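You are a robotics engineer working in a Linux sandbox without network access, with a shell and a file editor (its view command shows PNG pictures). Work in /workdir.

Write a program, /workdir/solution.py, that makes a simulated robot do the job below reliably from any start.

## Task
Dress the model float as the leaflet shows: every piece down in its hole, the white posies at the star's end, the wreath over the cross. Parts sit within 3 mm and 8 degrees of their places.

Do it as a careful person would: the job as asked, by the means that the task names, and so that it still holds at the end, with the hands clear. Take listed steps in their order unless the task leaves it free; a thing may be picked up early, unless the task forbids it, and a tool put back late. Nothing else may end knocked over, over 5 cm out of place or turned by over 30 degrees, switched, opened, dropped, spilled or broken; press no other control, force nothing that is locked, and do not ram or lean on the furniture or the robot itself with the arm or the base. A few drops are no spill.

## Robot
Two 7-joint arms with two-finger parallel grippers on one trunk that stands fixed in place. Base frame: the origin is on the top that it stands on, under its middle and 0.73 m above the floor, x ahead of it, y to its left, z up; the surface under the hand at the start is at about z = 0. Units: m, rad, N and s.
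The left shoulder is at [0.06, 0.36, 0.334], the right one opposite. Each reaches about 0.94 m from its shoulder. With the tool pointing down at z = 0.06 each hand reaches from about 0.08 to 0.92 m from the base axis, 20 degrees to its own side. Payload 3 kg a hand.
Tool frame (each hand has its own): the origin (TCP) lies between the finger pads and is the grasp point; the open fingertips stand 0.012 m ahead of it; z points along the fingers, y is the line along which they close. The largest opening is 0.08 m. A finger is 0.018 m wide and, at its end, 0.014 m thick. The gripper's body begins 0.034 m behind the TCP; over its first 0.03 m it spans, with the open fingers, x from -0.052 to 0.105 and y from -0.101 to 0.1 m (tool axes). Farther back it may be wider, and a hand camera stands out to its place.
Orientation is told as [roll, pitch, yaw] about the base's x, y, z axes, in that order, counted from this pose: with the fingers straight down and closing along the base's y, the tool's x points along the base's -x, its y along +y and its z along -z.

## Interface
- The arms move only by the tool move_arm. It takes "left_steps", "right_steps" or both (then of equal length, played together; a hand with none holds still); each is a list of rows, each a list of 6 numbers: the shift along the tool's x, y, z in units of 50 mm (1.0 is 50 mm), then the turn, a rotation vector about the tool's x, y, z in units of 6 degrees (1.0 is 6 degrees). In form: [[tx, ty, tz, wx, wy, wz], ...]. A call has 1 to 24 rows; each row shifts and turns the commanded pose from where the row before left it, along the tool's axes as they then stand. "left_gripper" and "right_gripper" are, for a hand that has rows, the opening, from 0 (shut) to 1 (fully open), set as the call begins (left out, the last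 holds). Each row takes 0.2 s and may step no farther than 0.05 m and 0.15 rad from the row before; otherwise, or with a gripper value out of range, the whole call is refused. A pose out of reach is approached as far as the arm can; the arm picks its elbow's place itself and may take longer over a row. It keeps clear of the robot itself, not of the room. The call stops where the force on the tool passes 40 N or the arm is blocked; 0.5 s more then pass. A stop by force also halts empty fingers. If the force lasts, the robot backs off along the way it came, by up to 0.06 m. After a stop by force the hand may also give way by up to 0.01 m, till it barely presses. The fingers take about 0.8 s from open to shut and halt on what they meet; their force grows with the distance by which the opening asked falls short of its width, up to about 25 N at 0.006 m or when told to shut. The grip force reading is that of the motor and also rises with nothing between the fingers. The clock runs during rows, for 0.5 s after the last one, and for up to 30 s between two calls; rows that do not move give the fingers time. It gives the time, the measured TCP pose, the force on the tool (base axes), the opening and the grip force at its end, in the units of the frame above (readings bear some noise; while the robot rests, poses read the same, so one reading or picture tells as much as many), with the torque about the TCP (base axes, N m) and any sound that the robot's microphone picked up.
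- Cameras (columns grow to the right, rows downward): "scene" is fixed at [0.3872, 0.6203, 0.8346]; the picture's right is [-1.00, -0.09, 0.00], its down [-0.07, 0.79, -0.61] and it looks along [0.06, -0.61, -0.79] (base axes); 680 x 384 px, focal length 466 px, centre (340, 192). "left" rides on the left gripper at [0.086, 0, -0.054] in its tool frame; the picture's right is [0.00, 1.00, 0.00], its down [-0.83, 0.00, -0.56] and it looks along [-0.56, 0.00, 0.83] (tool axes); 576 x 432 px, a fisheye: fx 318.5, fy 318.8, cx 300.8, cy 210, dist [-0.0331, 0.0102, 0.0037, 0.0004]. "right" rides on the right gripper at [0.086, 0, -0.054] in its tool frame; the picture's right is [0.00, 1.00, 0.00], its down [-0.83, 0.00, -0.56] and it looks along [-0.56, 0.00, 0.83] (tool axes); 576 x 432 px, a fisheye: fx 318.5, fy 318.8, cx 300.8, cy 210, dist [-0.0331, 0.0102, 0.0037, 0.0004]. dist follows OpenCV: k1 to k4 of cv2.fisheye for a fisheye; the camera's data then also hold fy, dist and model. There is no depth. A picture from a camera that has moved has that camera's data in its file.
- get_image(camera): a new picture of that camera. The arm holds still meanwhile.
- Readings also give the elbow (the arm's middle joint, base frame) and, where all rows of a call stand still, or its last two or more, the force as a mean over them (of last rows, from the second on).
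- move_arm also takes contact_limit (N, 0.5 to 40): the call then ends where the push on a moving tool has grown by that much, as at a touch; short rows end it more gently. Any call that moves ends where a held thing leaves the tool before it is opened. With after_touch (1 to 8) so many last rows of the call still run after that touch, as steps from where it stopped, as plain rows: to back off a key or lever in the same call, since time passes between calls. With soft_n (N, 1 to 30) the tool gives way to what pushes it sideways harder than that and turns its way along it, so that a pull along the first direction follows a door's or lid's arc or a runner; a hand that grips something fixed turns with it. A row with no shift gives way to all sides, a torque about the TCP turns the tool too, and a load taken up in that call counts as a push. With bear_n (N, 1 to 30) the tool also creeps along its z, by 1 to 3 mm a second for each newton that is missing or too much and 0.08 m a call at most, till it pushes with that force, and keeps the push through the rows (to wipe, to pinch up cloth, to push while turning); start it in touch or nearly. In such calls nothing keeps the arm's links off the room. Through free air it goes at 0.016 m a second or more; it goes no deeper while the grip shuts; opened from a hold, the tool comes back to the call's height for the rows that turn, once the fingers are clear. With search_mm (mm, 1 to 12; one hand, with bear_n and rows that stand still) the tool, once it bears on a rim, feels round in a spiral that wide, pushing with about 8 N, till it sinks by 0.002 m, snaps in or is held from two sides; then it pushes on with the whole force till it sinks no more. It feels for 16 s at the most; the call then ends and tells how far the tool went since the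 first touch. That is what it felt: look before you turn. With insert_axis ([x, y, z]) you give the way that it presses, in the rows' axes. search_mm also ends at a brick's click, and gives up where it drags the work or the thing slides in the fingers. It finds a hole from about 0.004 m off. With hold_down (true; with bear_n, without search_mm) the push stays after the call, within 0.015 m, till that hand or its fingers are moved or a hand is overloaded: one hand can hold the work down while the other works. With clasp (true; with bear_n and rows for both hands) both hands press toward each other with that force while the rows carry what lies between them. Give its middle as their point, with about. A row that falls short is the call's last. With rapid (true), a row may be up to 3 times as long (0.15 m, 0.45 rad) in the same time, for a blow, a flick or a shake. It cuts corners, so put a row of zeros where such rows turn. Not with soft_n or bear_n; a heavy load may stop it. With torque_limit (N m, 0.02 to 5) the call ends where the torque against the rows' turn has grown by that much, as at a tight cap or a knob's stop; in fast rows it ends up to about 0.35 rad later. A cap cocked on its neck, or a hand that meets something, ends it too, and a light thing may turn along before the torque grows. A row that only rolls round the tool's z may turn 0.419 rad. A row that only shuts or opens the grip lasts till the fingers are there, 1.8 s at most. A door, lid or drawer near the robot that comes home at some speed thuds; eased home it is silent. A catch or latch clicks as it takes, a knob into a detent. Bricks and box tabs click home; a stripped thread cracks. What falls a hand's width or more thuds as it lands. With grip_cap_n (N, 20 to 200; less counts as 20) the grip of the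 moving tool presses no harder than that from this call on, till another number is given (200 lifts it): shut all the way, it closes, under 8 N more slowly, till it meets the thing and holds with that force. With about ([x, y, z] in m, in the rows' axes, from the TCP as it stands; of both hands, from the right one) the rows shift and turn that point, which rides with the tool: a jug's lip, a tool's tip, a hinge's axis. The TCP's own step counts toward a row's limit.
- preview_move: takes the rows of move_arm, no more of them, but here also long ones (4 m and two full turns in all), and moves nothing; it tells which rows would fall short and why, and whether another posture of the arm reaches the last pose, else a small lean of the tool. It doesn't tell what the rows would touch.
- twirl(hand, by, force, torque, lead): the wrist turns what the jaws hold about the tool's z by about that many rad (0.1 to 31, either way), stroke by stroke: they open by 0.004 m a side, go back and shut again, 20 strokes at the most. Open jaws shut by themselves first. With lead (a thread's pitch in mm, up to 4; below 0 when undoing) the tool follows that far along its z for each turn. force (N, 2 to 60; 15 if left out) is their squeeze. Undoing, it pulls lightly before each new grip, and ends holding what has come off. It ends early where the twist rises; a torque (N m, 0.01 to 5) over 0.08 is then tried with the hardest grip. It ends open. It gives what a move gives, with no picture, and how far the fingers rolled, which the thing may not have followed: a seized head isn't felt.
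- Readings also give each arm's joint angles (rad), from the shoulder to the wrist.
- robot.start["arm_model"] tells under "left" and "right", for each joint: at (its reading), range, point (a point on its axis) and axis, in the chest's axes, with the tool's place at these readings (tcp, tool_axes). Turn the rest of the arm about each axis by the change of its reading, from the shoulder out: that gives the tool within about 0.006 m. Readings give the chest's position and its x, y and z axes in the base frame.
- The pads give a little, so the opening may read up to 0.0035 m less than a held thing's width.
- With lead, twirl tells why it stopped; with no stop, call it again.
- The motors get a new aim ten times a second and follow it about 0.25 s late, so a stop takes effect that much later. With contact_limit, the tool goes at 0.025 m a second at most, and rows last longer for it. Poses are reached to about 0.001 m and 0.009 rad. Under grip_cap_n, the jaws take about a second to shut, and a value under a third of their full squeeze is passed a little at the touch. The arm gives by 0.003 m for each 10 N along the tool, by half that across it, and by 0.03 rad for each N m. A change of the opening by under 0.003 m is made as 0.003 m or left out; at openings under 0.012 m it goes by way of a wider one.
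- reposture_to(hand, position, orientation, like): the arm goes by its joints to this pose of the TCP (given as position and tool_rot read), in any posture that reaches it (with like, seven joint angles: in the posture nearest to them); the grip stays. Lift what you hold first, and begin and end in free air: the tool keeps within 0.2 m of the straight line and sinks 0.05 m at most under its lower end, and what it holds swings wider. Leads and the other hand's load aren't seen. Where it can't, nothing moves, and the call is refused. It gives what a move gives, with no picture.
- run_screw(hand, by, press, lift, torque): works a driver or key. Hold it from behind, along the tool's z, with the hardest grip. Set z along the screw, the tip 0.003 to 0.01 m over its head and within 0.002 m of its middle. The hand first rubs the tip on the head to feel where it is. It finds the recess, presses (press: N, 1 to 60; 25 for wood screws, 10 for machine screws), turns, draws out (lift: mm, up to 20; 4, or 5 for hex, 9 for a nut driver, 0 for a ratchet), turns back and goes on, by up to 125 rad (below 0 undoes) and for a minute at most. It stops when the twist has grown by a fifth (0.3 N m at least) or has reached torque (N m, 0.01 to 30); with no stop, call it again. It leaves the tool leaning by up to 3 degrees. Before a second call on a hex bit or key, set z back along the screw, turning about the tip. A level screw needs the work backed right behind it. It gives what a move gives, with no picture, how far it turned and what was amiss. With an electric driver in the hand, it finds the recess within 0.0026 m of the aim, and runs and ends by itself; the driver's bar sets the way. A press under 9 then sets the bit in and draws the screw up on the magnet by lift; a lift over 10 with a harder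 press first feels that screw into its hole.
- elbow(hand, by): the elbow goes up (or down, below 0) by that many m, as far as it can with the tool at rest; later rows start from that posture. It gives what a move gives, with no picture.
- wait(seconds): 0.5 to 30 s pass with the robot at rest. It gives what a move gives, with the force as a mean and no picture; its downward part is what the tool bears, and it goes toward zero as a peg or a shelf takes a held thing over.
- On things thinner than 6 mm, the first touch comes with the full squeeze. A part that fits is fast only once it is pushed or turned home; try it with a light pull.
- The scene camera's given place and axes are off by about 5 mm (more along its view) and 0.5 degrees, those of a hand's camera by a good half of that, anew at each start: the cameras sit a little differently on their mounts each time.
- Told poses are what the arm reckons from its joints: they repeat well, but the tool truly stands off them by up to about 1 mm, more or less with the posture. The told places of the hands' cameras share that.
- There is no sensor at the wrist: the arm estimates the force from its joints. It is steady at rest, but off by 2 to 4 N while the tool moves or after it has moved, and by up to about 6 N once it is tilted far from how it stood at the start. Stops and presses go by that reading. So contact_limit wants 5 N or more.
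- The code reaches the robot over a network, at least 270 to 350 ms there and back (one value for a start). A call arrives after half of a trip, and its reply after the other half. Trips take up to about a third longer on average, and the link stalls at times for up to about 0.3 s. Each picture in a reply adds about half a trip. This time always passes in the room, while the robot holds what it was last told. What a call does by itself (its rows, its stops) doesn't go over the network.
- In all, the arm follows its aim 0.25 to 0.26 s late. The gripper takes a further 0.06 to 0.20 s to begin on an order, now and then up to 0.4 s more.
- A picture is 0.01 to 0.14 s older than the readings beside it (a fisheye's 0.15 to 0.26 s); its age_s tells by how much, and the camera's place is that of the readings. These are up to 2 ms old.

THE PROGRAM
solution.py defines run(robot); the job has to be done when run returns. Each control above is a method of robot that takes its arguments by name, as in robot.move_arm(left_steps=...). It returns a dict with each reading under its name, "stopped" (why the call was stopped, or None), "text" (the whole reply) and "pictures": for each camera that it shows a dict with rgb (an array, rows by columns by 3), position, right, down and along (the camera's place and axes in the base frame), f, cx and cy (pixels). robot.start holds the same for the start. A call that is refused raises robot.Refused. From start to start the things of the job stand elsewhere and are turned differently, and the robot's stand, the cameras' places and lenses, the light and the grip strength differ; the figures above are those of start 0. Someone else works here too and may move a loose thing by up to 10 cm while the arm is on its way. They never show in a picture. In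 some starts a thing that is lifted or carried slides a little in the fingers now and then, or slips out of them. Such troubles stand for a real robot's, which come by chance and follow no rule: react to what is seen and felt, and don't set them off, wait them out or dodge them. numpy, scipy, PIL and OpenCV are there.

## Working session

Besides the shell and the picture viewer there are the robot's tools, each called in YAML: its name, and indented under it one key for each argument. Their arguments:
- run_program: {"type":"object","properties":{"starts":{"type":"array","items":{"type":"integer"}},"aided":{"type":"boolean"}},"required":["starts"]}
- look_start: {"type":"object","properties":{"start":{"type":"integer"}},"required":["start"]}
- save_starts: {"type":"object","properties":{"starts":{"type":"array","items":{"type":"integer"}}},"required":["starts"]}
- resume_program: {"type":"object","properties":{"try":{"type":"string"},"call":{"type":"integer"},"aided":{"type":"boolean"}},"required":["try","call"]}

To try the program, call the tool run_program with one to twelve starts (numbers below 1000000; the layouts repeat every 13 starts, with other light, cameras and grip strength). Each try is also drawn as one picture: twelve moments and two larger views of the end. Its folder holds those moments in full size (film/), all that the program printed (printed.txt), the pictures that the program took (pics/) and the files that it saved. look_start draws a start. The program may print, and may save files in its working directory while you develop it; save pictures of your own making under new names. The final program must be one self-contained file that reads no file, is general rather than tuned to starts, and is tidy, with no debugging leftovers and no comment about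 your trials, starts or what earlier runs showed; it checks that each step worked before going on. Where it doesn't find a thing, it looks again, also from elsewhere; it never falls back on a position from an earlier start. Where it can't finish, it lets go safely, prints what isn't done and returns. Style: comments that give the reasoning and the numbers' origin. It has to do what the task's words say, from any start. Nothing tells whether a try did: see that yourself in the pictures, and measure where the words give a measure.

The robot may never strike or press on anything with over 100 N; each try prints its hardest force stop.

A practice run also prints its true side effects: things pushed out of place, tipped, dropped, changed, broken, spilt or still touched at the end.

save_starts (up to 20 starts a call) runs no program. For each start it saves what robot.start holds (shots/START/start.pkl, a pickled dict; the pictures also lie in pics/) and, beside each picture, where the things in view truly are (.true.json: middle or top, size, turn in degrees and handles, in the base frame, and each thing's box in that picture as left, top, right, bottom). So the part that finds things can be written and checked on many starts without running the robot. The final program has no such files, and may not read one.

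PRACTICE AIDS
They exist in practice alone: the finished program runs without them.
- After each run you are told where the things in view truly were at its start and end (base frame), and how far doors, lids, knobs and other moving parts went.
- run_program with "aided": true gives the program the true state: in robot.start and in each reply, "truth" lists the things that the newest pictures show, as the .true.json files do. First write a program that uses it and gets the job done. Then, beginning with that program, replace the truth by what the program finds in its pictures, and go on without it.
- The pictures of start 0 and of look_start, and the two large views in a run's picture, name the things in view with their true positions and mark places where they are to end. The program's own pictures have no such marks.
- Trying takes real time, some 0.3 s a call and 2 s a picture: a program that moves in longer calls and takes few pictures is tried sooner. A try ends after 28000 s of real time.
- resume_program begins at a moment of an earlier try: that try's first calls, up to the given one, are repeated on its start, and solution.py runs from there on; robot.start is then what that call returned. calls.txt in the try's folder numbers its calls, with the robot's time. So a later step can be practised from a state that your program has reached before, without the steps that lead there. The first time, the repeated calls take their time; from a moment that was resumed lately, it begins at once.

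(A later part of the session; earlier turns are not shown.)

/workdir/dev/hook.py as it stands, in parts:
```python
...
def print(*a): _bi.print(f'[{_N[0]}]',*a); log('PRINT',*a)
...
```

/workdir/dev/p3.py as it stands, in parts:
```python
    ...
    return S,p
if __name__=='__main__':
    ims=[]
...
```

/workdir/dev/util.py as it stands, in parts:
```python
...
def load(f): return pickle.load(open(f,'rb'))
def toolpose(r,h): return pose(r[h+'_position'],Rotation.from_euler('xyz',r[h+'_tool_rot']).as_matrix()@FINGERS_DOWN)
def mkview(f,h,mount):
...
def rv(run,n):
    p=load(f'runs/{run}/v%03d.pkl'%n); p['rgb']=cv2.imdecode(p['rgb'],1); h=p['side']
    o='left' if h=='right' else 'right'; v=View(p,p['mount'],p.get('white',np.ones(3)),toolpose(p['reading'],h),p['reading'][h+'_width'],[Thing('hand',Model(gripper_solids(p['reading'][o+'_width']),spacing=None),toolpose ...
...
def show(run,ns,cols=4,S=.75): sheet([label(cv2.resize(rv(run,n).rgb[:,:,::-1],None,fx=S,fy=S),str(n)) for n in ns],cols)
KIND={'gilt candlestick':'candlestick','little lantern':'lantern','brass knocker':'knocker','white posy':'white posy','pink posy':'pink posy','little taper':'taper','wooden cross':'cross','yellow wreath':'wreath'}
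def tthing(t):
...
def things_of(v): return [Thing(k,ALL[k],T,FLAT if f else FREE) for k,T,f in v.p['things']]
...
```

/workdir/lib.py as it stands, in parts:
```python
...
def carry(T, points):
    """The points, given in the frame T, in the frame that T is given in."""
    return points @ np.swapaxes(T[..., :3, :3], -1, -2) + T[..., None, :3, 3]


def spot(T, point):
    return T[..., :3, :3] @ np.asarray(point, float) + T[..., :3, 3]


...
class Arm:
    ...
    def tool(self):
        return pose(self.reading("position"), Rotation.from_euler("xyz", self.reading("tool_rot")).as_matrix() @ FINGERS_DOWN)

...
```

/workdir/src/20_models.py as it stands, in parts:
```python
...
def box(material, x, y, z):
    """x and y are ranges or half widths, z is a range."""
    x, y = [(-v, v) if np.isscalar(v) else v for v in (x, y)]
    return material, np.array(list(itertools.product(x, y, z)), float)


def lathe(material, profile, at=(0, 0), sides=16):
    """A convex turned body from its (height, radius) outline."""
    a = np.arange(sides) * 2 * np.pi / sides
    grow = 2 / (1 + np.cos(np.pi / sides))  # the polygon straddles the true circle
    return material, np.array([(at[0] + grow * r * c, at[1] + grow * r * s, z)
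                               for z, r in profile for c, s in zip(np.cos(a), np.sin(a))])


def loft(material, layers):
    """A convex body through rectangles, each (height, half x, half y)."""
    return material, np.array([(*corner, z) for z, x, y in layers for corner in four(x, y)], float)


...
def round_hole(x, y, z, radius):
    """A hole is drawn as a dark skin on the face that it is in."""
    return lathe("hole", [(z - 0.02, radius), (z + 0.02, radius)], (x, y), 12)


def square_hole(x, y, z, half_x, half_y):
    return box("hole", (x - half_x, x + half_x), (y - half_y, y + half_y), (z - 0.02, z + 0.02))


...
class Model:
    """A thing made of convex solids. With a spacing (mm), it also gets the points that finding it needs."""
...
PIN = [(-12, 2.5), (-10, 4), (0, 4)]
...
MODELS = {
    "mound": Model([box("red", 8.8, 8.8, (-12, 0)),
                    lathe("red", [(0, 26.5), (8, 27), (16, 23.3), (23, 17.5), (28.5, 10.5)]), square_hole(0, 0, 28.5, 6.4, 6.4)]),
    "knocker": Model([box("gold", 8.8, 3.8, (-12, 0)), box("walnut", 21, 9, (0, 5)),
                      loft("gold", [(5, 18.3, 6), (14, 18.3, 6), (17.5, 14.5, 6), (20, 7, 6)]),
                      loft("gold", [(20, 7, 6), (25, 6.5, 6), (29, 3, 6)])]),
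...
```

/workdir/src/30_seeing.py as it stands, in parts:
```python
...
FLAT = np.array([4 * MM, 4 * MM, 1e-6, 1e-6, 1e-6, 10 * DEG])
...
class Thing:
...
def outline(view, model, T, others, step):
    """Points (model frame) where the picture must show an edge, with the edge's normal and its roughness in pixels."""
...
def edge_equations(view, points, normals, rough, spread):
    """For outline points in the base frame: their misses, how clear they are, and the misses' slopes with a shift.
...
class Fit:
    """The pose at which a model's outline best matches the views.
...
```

```bash
cd /workdir && export OMP_NUM_THREADS=1 OPENBLAS_NUM_THREADS=1 && cat > dev/mo.py <<'EOF'
from dev.util import *
import sys
def posy_s(p,c='pink'):
    return [lathe("silver", PIN), lathe(c, [(0, p[0]), (3, p[0]), (8, p[1])]),
                  lathe(c, [(8, p[1]), (p[2], p[3]), (p[4], p[3]), (30, p[5])]), lathe(c, [(30, p[5]), (35, p[6])]),
                  lathe("leaf", [(35, p[7]), (37, p[7])]), lathe(c, [(37, p[6]), (p[8], p[9]), (p[10], p[9]), (p[11], p[12])]),
                  lathe(c, [(p[11], p[13]), (p[14], p[15]), (p[16], p[15]), (p[17], p[18])])]
DEF={
'lantern':(lambda p:[lathe("silver", PIN), lathe("silver", [(0, p[0]), (p[1], p[0]), (p[2], p[3])]),
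                      lathe("silver", [(p[2], p[3]), (p[4], p[3])]), lathe("silver", [(p[4], p[3]), (p[5], p[6]), (p[7], p[6])]),
                      lathe("amber", [(p[7], p[8]), (p[9], p[8])]), lathe("silver", [(p[9], p[10]), (p[11], p[10]), (p[12], p[13])]),
                      lathe("silver", [(p[12], p[13]), (p[14], p[15]), (p[16], 0.6)], sides=8)],[12,3,8,4.5,20,25,12.8,28,12.3,56,14.2,59,71,2.3,74,3.2,79]),
'pink posy':(posy_s,[11,6,14,11,26,8.5,11.5,12,40,13.7,45,48.5,10,8,51,9.3,55,58.5,4]),
'candlestick':(lambda p:[lathe("gold", PIN), lathe("gold", [(0, p[0]), (p[1], p[0]), (p[2], p[3])]),
                          lathe("gold", [(p[2], p[3]), (p[4], p[5]), (p[6], p[7])]),
                          lathe("gold", [(p[6], p[7]), (p[8], p[9]), (p[10], p[9])]), round_hole(0, 0, p[10], p[11])],[11.6,3,8,4.5,12,6.7,18,4,24,9,40,6.8]),
'taper':(lambda p:[lathe("wax", [(-14, 4.3), (-12, 6), (p[0], p[1]), (p[2], p[3])])],[43.5,6,45.5,4]),
'mound':(lambda p:[box("red", 8.8, 8.8, (-12, 0)),lathe("red", [(0, p[0]), (8, p[1]), (16, p[2]), (23, p[3]), (p[5], p[4])]), square_hole(0, 0, p[5], p[6], p[6])],[26.5,27,23.3,17.5,10.5,28.5,6.4]),
'wreath':(lambda p:[lathe("yellow", [(0, p[0]), (p[1], p[0])]), lathe("yellow", [(p[2], 15), (p[3], p[4]), (p[5], p[4]), (p[6], 15)]),round_hole(0, 0, p[1], p[7])],[15.3,14,3,5.5,19.2,8.5,11,9.4]),
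'knocker':(lambda p:[box("gold", 8.8, 3.8, (-12, 0)), box("walnut", p[0], p[1], (0, p[2])),
                      loft("gold", [(p[2], p[3], p[4]), (p[5], p[3], p[4]), (p[6], p[7], p[4]), (p[8], p[9], p[4])]),
                      loft("gold", [(p[8], p[9], p[4]), (p[10], p[11], p[4]), (p[12], p[13], p[4])])],[21,9,5,18.3,6,14,17.5,14.5,20,7,25,6.5,29,3]),
}
def instances(kind,runs,maxd=.19,cap=36):
    out=[]
    for run in runs:
        N=len(glob.glob(f'runs/{run}/v*.pkl'))
        for n in range(19,N):
            p=load(f'runs/{run}/v%03d.pkl'%n); eye=np.array(p['position'])
            for i,(k,T,f) in enumerate(p['things']):
                if k==kind and f and np.linalg.norm(spot(T,MODELS[k].centre)-eye)<maxd: out.append((run,n,i))
    np.random.default_rng(0).shuffle(out); res=[]
    for run,n,i in out:
        v=rv(run,n); th=things_of(v); t=th[i]; oth=[o for o in th if o is not t and np.linalg.norm(o.centre-t.centre)<o.model.radius+.15]
        if v.p['load']: oth.append(Thing('l',MODELS[v.p['load'][0]],v.tool@v.p['load'][1]))
        f=Fit(t.model,t.T,[v],FLAT,others=oth,spreads=(5,3,1.5))
        if f.count>50 and f.support>.4: res.append([v,f.T,oth])
        if len(res)>=cap: break
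    return res
def score(m,I):
    s=0
    for v,T,oth in I:
        P,N,R=outline(v,m,T,oth,3)
        if len(P)<8: continue
        miss,clear,_=edge_equations(v,carry(T,P),N,R*.7,2); s+=np.mean(clear*np.exp(-.5*miss**2))
    return s/len(I)
if __name__=='__main__':
  for kind in sys.argv[2:]:
    fn,p=DEF[kind]; p=np.array(p,float); p0=p.copy(); I=instances(kind,sys.argv[1].split(','),cap=20); mk=lambda p:Model(fn(p),spacing=None)
    s0=score(mk(p),I)
    for step in (1,.6,.3):
        m=mk(p)
        for e in I: e[1]=Fit(m,e[1],[e[0]],FLAT/2,others=e[2],spreads=(2,1.2)).T
        best=score(m,I)
        for k in range(len(p)):
            for d in (step,-step):
                ok=False
                while True:
                    q=p.copy(); q[k]+=d; s=score(mk(q),I)
                    if s>best+.002 and abs(q[k]-p0[k])<3.5: p,best,ok=q,s,True
                    else: break
                if ok: break
    print(kind,len(I),'%.3f -> %.3f'%(s0,best),'\n  ',p0,'\n  ',p,flush=True)
EOF
(timeout 560 python -m dev.mo 011_start7 lantern taper wreath > /tmp/a.txt &  timeout 560 python -m dev.mo 011_start7 'pink posy' candlestick knocker > /tmp/b.txt; wait); cat /tmp/a.txt /tmp/b.txt
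```

```text
lantern 15 0.575 -> 0.631 
   [12.   3.   8.   4.5 20.  25.  12.8 28.  12.3 56.  14.2 59.  71.   2.3 74.   3.2 79. ] 
   [12.   0.7  9.   4.5 20.  24.7 12.8 27.  12.3 56.  14.2 61.  71.   2.3 75.   3.2 79. ]
taper 6 0.711 -> 0.719 
   [43.5  6.  45.5  4. ] 
   [43.5  6.  45.8  4. ]
pink posy 10 0.554 -> 0.576 
   [11.   6.  14.  11.  26.   8.5 11.5 12.  40.  13.7 45.  48.5 10.   8.  51.   9.3 55.  58.5  4. ] 
   [10.7  6.  13.  11.  26.   8.5 11.5 12.  40.  14.  46.  48.5 10.   8.  51.   9.3 55.  58.5  4. ]
candlestick 20 0.550 -> 0.689 
   [11.6  3.   8.   4.5 12.   6.7 18.   4.  24.   9.  40.   6.8] 
   [11.6  4.   9.   4.5 12.   7.4 18.   4.  23.4  9.3 41.   7.2]
knocker 13 0.529 -> 0.580 
   [21.   9.   5.  18.3  6.  14.  17.5 14.5 20.   7.  25.   6.5 29.   3. ] 
   [21.   9.   5.  18.3  6.  14.  15.5 14.5 18.4  7.  25.   6.5 27.4  4. ]Traceback (most recent call last):
  File "<frozen runpy>", line 203, in _run_module_as_main
  File "<frozen runpy>", line 88, in _run_code
  File "/workdir/dev/mo.py", line 50, in <module>
    s0=score(mk(p),I)
  File "/workdir/dev/mo.py", line 46, in score
    return s/len(I)
           ~^~~~~~~
ZeroDivisionError: division by zero
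```

```bash
cd /workdir && ls && cat build.sh && wc -l src/*.py dev/*.py
```

```text
build.sh
dev
lib.py
pics
runs
shots
show_truth.py
solution.py
src
start0
#!/bin/bash
cd /workdir; cat src/[0-9]*.py > lib.py
if [ "$1" = final ]; then cp lib.py solution.py; elif [ -n "$1" ]; then cat lib.py dev/hook.py > solution.py; [ -f "$1" ] && cat "$1" >> solution.py; fi; true
    94 src/10_geometry.py
   222 src/20_models.py
   234 src/30_seeing.py
    92 src/45_clearance.py
   202 src/47_finding.py
   218 src/48_scene.py
   161 src/50_arms.py
   236 src/60_plans.py
   305 src/70_job.py
    34 dev/ba.py
    34 dev/base.py
    26 dev/c1.py
    19 dev/c2.py
    11 dev/c3.py
     9 dev/cal.py
    22 dev/f1.py
    23 dev/f2.py
    14 dev/f3.py
    10 dev/f4.py
     9 dev/f5.py
     6 dev/f6.py
     9 dev/f7.py
    26 dev/geo.py
     9 dev/h1.py
    59 dev/hook.py
    27 dev/kin0.py
    63 dev/mo.py
    12 dev/mont.py
     5 dev/ov.py
    28 dev/p1.py
     7 dev/p2.py
    23 dev/p3.py
    16 dev/prof.py
    49 dev/r1.py
     4 dev/sub.py
    11 dev/t1.py
    35 dev/t2.py
    20 dev/t3.py
    34 dev/t4.py
    11 dev/t5.py
    21 dev/t6.py
    11 dev/t7.py
     9 dev/t8.py
    13 dev/t9.py
    93 dev/util.py
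  2576 total
```

```bash
cd /workdir && cat src/0*.py src/10_geometry.py src/20_models.py 2>/dev/null
```

```text
"""Dress the model float in the order of its leaflet.

The hand cameras find the float, the two boards and every piece by fitting
solid models of them to the pictures. Each piece is taken with a grip that
clears its neighbours, passed to the other hand if it lay on its side, measured
in the fingers, pushed into its hole and looked at again.

Lengths are metres, except in the models, which are written in millimetres.
A pose is a 4 x 4 matrix.
"""
import copy
import itertools

import cv2
import numpy as np
from scipy.spatial import ConvexHull
from scipy.spatial.transform import Rotation

MM = 0.001
DEG = np.pi / 180
UP = np.array([0.0, 0.0, 1.0])
OPEN = 0.08  # the largest opening
RANDOM = np.random.default_rng(0)
FINGERS_DOWN = np.diag([-1.0, 1.0, -1.0])  # the tool's axes at roll = pitch = yaw = 0


# ---------------------------------------------------------------- poses

def rot(vector):
    return Rotation.from_rotvec(vector).as_matrix()


def turn_of(matrix):
    return Rotation.from_matrix(matrix).as_rotvec()


def unit(v):
    return v / (np.linalg.norm(v, axis=-1, keepdims=True) + 1e-12)


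def pose(place=(0, 0, 0), axes=np.eye(3)):
    """One pose, or a stack of them if places or axes come as stacks."""
    place, axes = np.asarray(place, float), np.asarray(axes, float)
    out = np.zeros(np.broadcast_shapes(place.shape[:-1], axes.shape[:-2]) + (4, 4))
    out[..., :3, :3], out[..., :3, 3], out[..., 3, 3] = axes, place, 1
    return out


def flat_pose(x, y, z, yaw):
    return pose((x, y, z), rot(UP * yaw))


def inv(T):
    axes = np.swapaxes(T[..., :3, :3], -1, -2)
    return pose(-(axes @ T[..., :3, 3:])[..., 0], axes)


def carry(T, points):
    """The points, given in the frame T, in the frame that T is given in."""
    return points @ np.swapaxes(T[..., :3, :3], -1, -2) + T[..., None, :3, 3]


def spot(T, point):
    return T[..., :3, :3] @ np.asarray(point, float) + T[..., :3, 3]


def shifted(T, by):
    return pose(by) @ T


def raised(T, by):
    return shifted(T, UP * by)


def angle(a, b):
    return np.arccos(np.clip(np.sum(unit(a) * unit(b), axis=-1), -1, 1))


def swing(a, b):
    """The shortest rotation that brings direction a onto direction b."""
    return rot(unit(np.cross(a, b + np.array([1e-6, 2e-6, 0]))) * angle(a, b)[..., None])


def turned_like(goal, T, turns):
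    """The goal, spun about its z as near to T as a thing with so many like turns (0: a round one) allows."""
    change = inv(goal) @ T
    spin = np.arctan2(change[1, 0] - change[0, 1], change[0, 0] + change[1, 1])
    return goal @ flat_pose(0, 0, 0, np.round(spin * turns / (2 * np.pi)) * 2 * np.pi / turns if turns else spin)


def between(A, B, share):
    turn = rot(turn_of(B[:3, :3] @ A[:3, :3].T) * share)
    return pose(A[:3, 3] + share * (B[:3, 3] - A[:3, 3]), turn @ A[:3, :3])


# ---------------------------------------------------------------- solid models

# Each material's colour in hand camera pictures, as logarithms relative to the table's colour:
# the means of red/green, blue/green and brightness, their spreads, and the slopes of
# red/green with blue/green, red/green with brightness and blue/green with brightness.
COLOURS = {
    "table": (-0.01, 0.00, -0.10, 0.019, 0.024, 0.36, 0.11, 0.00, 0.05),
    "floor": (0.22, -0.11, 0.02, 0.021, 0.032, 0.24, -0.18, -0.04, 0.16),
    "board": (0.37, -0.24, -0.42, 0.026, 0.036, 0.32, -0.10, -0.05, 0.04),
    "deck": (0.49, -0.22, -0.59, 0.029, 0.077, 0.28, -0.41, -0.02, 0.24),
    "tier": (0.26, -0.36, -0.10, 0.019, 0.045, 0.25, -0.10, -0.03, 0.16),
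    "band": (0.35, -0.70, -0.71, 0.037, 0.149, 0.34, -0.17, -0.10, 0.51),
    "skirt": (0.76, 0.12, -1.32, 0.069, 0.055, 0.27, 0.41, -0.13, 0.15),
    "hole": (0.44, -0.61, -1.62, 0.141, 0.437, 0.53, -0.10, -0.16, -0.12),
    "gold": (0.35, -0.75, -0.55, 0.058, 0.209, 0.38, -0.13, -0.13, 0.38),
    "amber": (0.50, -0.68, -0.69, 0.038, 0.311, 0.27, -0.19, -0.03, 0.70),
    "pink": (0.75, 0.38, -0.29, 0.040, 0.047, 0.32, 0.97, -0.16, 0.08),
    "white": (0.13, 0.07, 0.05, 0.028, 0.033, 0.34, -0.20, -0.04, 0.10),
    "silver": (0.13, 0.06, -0.10, 0.033, 0.040, 0.40, -0.20, -0.04, 0.10),
    "leaf": (0.10, 0.00, -1.00, 0.150, 0.100, 0.40, 0.00, 0.00, 0.00),
    "wax": (0.20, -0.16, -0.04, 0.027, 0.030, 0.31, -0.10, -0.11, 0.14),
    "red": (1.20, 0.18, -0.75, 0.063, 0.035, 0.30, 0.82, -0.15, 0.10),
    "yellow": (0.33, -0.94, -0.41, 0.022, 0.120, 0.28, -0.04, -0.06, 0.30),
    "walnut": (0.45, -0.19, -1.09, 0.059, 0.114, 0.33, -0.55, -0.04, 0.30),
}
MATERIAL = {name: i for i, name in enumerate([*COLOURS, "paper", "robot", "anything"])}
# How far (mm) petals, studs, facets and fringes stand off the models' outlines; other materials are true to 0.3 mm.
ROUGHNESS = {"red": 1.0, "pink": 1.0, "white": 0.8, "leaf": 1.0, "yellow": 0.6, "amber": 0.8, "skirt": 2.5}


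def box(material, x, y, z):
    """x and y are ranges or half widths, z is a range."""
    x, y = [(-v, v) if np.isscalar(v) else v for v in (x, y)]
    return material, np.array(list(itertools.product(x, y, z)), float)


def lathe(material, profile, at=(0, 0), sides=16):
    """A convex turned body from its (height, radius) outline."""
    a = np.arange(sides) * 2 * np.pi / sides
    grow = 2 / (1 + np.cos(np.pi / sides))  # the polygon straddles the true circle
    return material, np.array([(at[0] + grow * r * c, at[1] + grow * r * s, z)
                               for z, r in profile for c, s in zip(np.cos(a), np.sin(a))])


def loft(material, layers):
    """A convex body through rectangles, each (height, half x, half y)."""
    return material, np.array([(*corner, z) for z, x, y in layers for corner in four(x, y)], float)


def four(x, y):
    return [(sx * x, sy * y) for sy in (-1, 1) for sx in (-1, 1)]


def round_hole(x, y, z, radius):
    """A hole is drawn as a dark skin on the face that it is in."""
    return lathe("hole", [(z - 0.02, radius), (z + 0.02, radius)], (x, y), 12)


def square_hole(x, y, z, half_x, half_y):
    return box("hole", (x - half_x, x + half_x), (y - half_y, y + half_y), (z - 0.02, z + 0.02))


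def all_round(count):
    """Directions spread evenly over a sphere, along a golden-angle spiral."""
    z, a = np.linspace(-1, 1, count), np.arange(count) * 2.39996
    return np.stack([np.sqrt(1 - z * z) * np.cos(a), np.sqrt(1 - z * z) * np.sin(a), z], 1)


SIDES = all_round(90)


class Model:
    """A thing made of convex solids. With a spacing (mm), it also gets the points that finding it needs."""

    def __init__(self, solids, spacing=4):
        planes, starts, edges, facets = [], [], [], []
        for index, (material, corners) in enumerate(solids):
            hull = ConvexHull(corners * MM)
            starts.append(sum(len(p) for p in planes))
            planes.append(np.unique(hull.equations.round(7), axis=0))
            for face, (triangle, others) in enumerate(zip(hull.simplices, hull.neighbors)):
                normal = hull.equations[face, :3]
                facets.append((*hull.points[triangle], normal, [index] * 3))
                for k, other in enumerate(others):
                    if face < other and normal @ hull.equations[other, :3] < 0.99999:
                        edges.append((*hull.points[np.delete(triangle, k)], normal, hull.equations[other, :3],
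                                      [ROUGHNESS.get(material, 0.3) * MM] * 3))
        self.planes, self.starts, self.edges = np.vstack(planes), np.array(starts), np.array(edges)
        self.materials = np.array([MATERIAL[name] for name, _ in solids])
        self.corners = np.vstack([corners for _, corners in solids]) * MM
        self.centre = (self.corners.min(0) + self.corners.max(0)) / 2
        self.radius = np.linalg.norm(self.corners - self.centre, axis=1).max()
        if spacing:
            self.sample_skin(np.array(facets, float), 240 if self.radius < 0.1 else 2000)
            self.sample_edges(spacing * MM)
            self.find_rests()

    def sample_skin(self, facets, count):
        """Points spread evenly over the outer skin, and the area that each shows toward each of SIDES."""
        random = np.random.default_rng(0)
        area = np.linalg.norm(np.cross(facets[:, 1] - facets[:, 0], facets[:, 2] - facets[:, 0]), axis=1) / 2
        chosen = facets[random.choice(len(facets), 4 * count, p=area / area.sum())]
        points = np.einsum("ni,nij->nj", random.dirichlet(np.ones(3), len(chosen)), chosen[:, :3])
        outer = self.distance(points + chosen[:, 3] * 0.1 * MM) > 0
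        self.skin, chosen = points[outer][:count], chosen[outer][:count]
        self.skin_materials = self.materials[chosen[:, 4, 0].astype(int)]
        self.shown = np.maximum(SIDES @ chosen[:, 3].T, 0) * area.sum() * outer.mean() / count
        for shown, side in zip(self.shown, SIDES):
            eye = self.centre + side * 8 * self.radius
            shown *= self.cast(np.eye(4), eye, unit(self.skin - eye))[0] > np.linalg.norm(self.skin - eye, axis=1) - MM

    def sample_edges(self, spacing):
        """Points along the edges, for clearances; of those in one cell the outermost stays."""
        points = np.vstack([np.linspace(a, b, int(np.linalg.norm(b - a) / spacing) + 2) for a, b in self.edges[:, :2]])
        points = points[np.argsort(-np.linalg.norm(points - self.centre, axis=1))]
        points = points[self.distance(points) > -0.3 * MM]
        self.cloud = points[np.unique(np.floor(points / spacing), axis=0, return_index=True)[1]]

    def find_rests(self):
        """The poses in which it can lie on a level face with its centre over the origin; the first is in a hole."""
        faces, weight = ConvexHull(self.corners).equations, self.skin.mean(0) * (0, 0, 1)
        height = -(faces[:, :3] @ weight + faces[:, 3])
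        feet = weight + faces[:, :3] * height[:, None]
        stable = np.flatnonzero((feet @ faces[:, :3].T + faces[:, 3]).max(1) < 1e-6)
        alike = np.round(np.stack([faces[stable, 2] * 20, height[stable] / MM / 2], 1))
        faces = faces[stable[np.unique(alike, axis=0, return_index=True)[1]]]
        rests = pose(np.outer(-faces[:, 3], UP), swing(faces[:, :3], -UP))
        self.rests = np.concatenate([np.eye(4)[None], shifted(rests, spot(rests, self.centre) * (-1, -1, 0))])

    def distance(self, points):
        """At most the distance from the model; below zero inside it."""
        outside = points @ self.planes[:, :3].T + self.planes[:, 3]
        return np.maximum.reduceat(outside, self.starts, axis=-1).min(-1)

    def tops(self, T, xy):
        """The model's highest point over each place, -inf where it isn't."""
        normals = self.planes[:, :3] @ T[:3, :3].T
        slope = np.where(np.abs(normals[:, 2]) < 1e-6, 1e-6, normals[:, 2])
        meet = (-(xy @ normals[:, :2].T + self.planes[:, 3] - normals @ T[:3, 3]) / slope).astype(np.float32)
        top = np.minimum.reduceat(np.where(slope > 0, meet, np.inf), self.starts, axis=1)
        bottom = np.maximum.reduceat(np.where(slope < 0, meet, -np.inf), self.starts, axis=1)
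        return np.where(top >= bottom, top, -np.inf).max(1)

    def cast(self, T, origin, rays):
        """How far each ray goes till it meets the model at pose T, and the material there."""
        origin, rays = spot(inv(T), origin), rays @ T[:3, :3]
        depth, material = np.full(len(rays), np.inf), np.full(len(rays), -1)
        to_centre = self.centre - origin
        near = np.flatnonzero((rays @ to_centre) ** 2 > to_centre @ to_centre - self.radius ** 2)
        height = (self.planes[:, :3] @ origin + self.planes[:, 3]).astype(np.float32)
        for part in np.array_split(near, 1 + len(near) * len(height) // 400000):
            slope = (rays[part] @ self.planes[:, :3].T + 1e-12).astype(np.float32)
            meet = -height / slope
            enter = np.maximum.reduceat(np.where(slope < 0, meet, -np.inf), self.starts, axis=1)
            leave = np.minimum.reduceat(np.where(slope > 0, meet, np.inf), self.starts, axis=1)
            enter[(enter > leave) | (enter < 0)] = np.inf
            depth[part], material[part] = enter.min(1), self.materials[enter.argmin(1)]
        return depth, np.where(np.isfinite(depth), material, -1)


# All sizes are the kit's own, measured from hand camera pictures of its parts.
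# The float's frame lies on the table under its middle; the star's end, which
# has the knocker's slot, is at -y.
DECK, TIER, BOARD_TOP = 80, 108, 20
LANTERN_HOLES, POSY_HOLES, STICK_HOLES, SLOT = four(83, 127), four(83, 46), four(34, 72), (0, -127)
FLOAT = Model(
    [box("skirt", 102, 147, (0, 58)), box("band", 105, 150, (58, DECK - 0.3)), box("deck", 105, 150, (DECK - 0.3, DECK)),
     box("band", 56, 95, (DECK, TIER - 0.3)), box("tier", 56, 95, (TIER - 0.3, TIER)),
     square_hole(0, 0, TIER, 9.5, 9.5), square_hole(*SLOT, DECK, 9.5, 4.5)]
    + [round_hole(x, y, DECK, 4.8) for x, y in LANTERN_HOLES + POSY_HOLES]
    + [round_hole(x, y, TIER, 4.8) for x, y in STICK_HOLES], spacing=6)
BOARD = Model([box("board", 90, 140, (0, BOARD_TOP))], spacing=6)
BOARD_HOLES = [(x, y) for x in (-62, 0, 62) for y in (-102, -34, 34, 102)]
# The leaflet, an A3 card, leans back by 30 degrees over its folded foot; its frame lies in the middle of the fold.
LEAFLET = Model([("paper", np.array([(x, y, z) for x in (-212, 212) for y, z in ((0, 0), (150, 260), (153, 258), (3, 0))], float)),
                 box("paper", 212, (0, 190), (0, 1))], spacing=8)
# The robot's own fixed parts in the base frame: the trunk's post with its foot and plate, and the arms' feet.
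STAND = Model([lathe("robot", [(0, 50), (60, 50)], (10, 3)), box("robot", (-65, 65), 35, (60, 130)),
               lathe("robot", [(130, 26), (900, 26)])]
              + [solid for y in (-360, 360) for solid in (
                  box("robot", (-90, 80), (y - 92, y + 92), (0, 25)), box("robot", (-90, 60), (y - 72, y + 72), (25, 130)),
                  lathe("robot", [(0, 74), (40, 74), (400, 70)], (60, y)))], spacing=None)

# A piece's frame has z along its axis and its origin where it rests on the
# face that it is stuck into; its pin is below that.
PIN = [(-12, 2.5), (-10, 4), (0, 4)]


def posy(colour):
    return Model([lathe("silver", PIN), lathe(colour, [(0, 11), (3, 11), (8, 6)]),
                  lathe(colour, [(8, 6), (14, 11), (26, 11), (30, 8.5)]), lathe(colour, [(30, 8.5), (35, 11.5)]),
                  lathe("leaf", [(35, 12), (37, 12)]), lathe(colour, [(37, 11.5), (40, 13.6), (45, 13.8), (48.5, 10)]),
                  lathe(colour, [(48.5, 8), (51, 9.5), (55, 9), (58.5, 4)])])


MODELS = {
    "mound": Model([box("red", 8.8, 8.8, (-12, 0)),
                    lathe("red", [(0, 26.5), (8, 27), (16, 23.3), (23, 17.5), (28.5, 10.5)]), square_hole(0, 0, 28.5, 6.4, 6.4)]),
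    "knocker": Model([box("gold", 8.8, 3.8, (-12, 0)), box("walnut", 21, 9, (0, 5)),
                      loft("gold", [(5, 18.3, 6), (14, 18.3, 6), (17.5, 14.5, 6), (20, 7, 6)]),
                      loft("gold", [(20, 7, 6), (25, 6.5, 6), (29, 3, 6)])]),
    "candlestick": Model([lathe("gold", PIN), lathe("gold", [(0, 11.6), (3, 11.6), (8, 4.5)]),
                          lathe("gold", [(8, 4.5), (12, 6.7), (18, 4)]),
                          lathe("gold", [(18, 4), (24, 9), (40, 9)]), round_hole(0, 0, 40, 6.8)]),
    "white posy": posy("white"),
    "pink posy": posy("pink"),
    "lantern": Model([lathe("silver", PIN), lathe("silver", [(0, 12), (3, 12), (8, 4.5)]),
                      lathe("silver", [(8, 4.5), (20, 4.5)]), lathe("silver", [(20, 4.5), (25, 12.8), (28, 12.8)]),
                      lathe("amber", [(28, 12.3), (56, 12.3)]), lathe("silver", [(56, 14.2), (59, 14.2), (71, 2.5)]),
                      lathe("silver", [(71, 2), (74, 3.2), (79, 0.6)], sides=8)]),
    "taper": Model([lathe("wax", [(-14, 4.3), (-12, 6), (43.5, 6), (45.5, 4)])]),
    "cross": Model([box("walnut", 6, 6, (-14, 112)), box("walnut", 49, 6, (80, 92)),
                    loft("gold", [(111, 6.5, 6.5), (118, 6.5, 6.5), (126, 2, 2)])]
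                   + [box("gold", (s * 49, s * 54), 6.5, (79.5, 92.5)) for s in (-1, 1)]
                   + [box("white", (s * 28, s * 40), 7, (80, 93)) for s in (-1, 1)]
                   + [box("white", (s * 28, s * 40.5), (t * 6, t * 7), (35, 80)) for s, t in four(1, 1)]),
    "wreath": Model([lathe("yellow", [(0, 15.3), (14, 15.3)]), lathe("yellow", [(3, 15), (5.5, 19.2), (8.5, 19.2), (11, 15)]),
                     round_hole(0, 0, 14, 9.4)]),
}

TURNS = {kind: {"mound": 4, "knocker": 2, "cross": 2}.get(kind, 0) for kind in MODELS}  # like turns in a circle; 0: round
```

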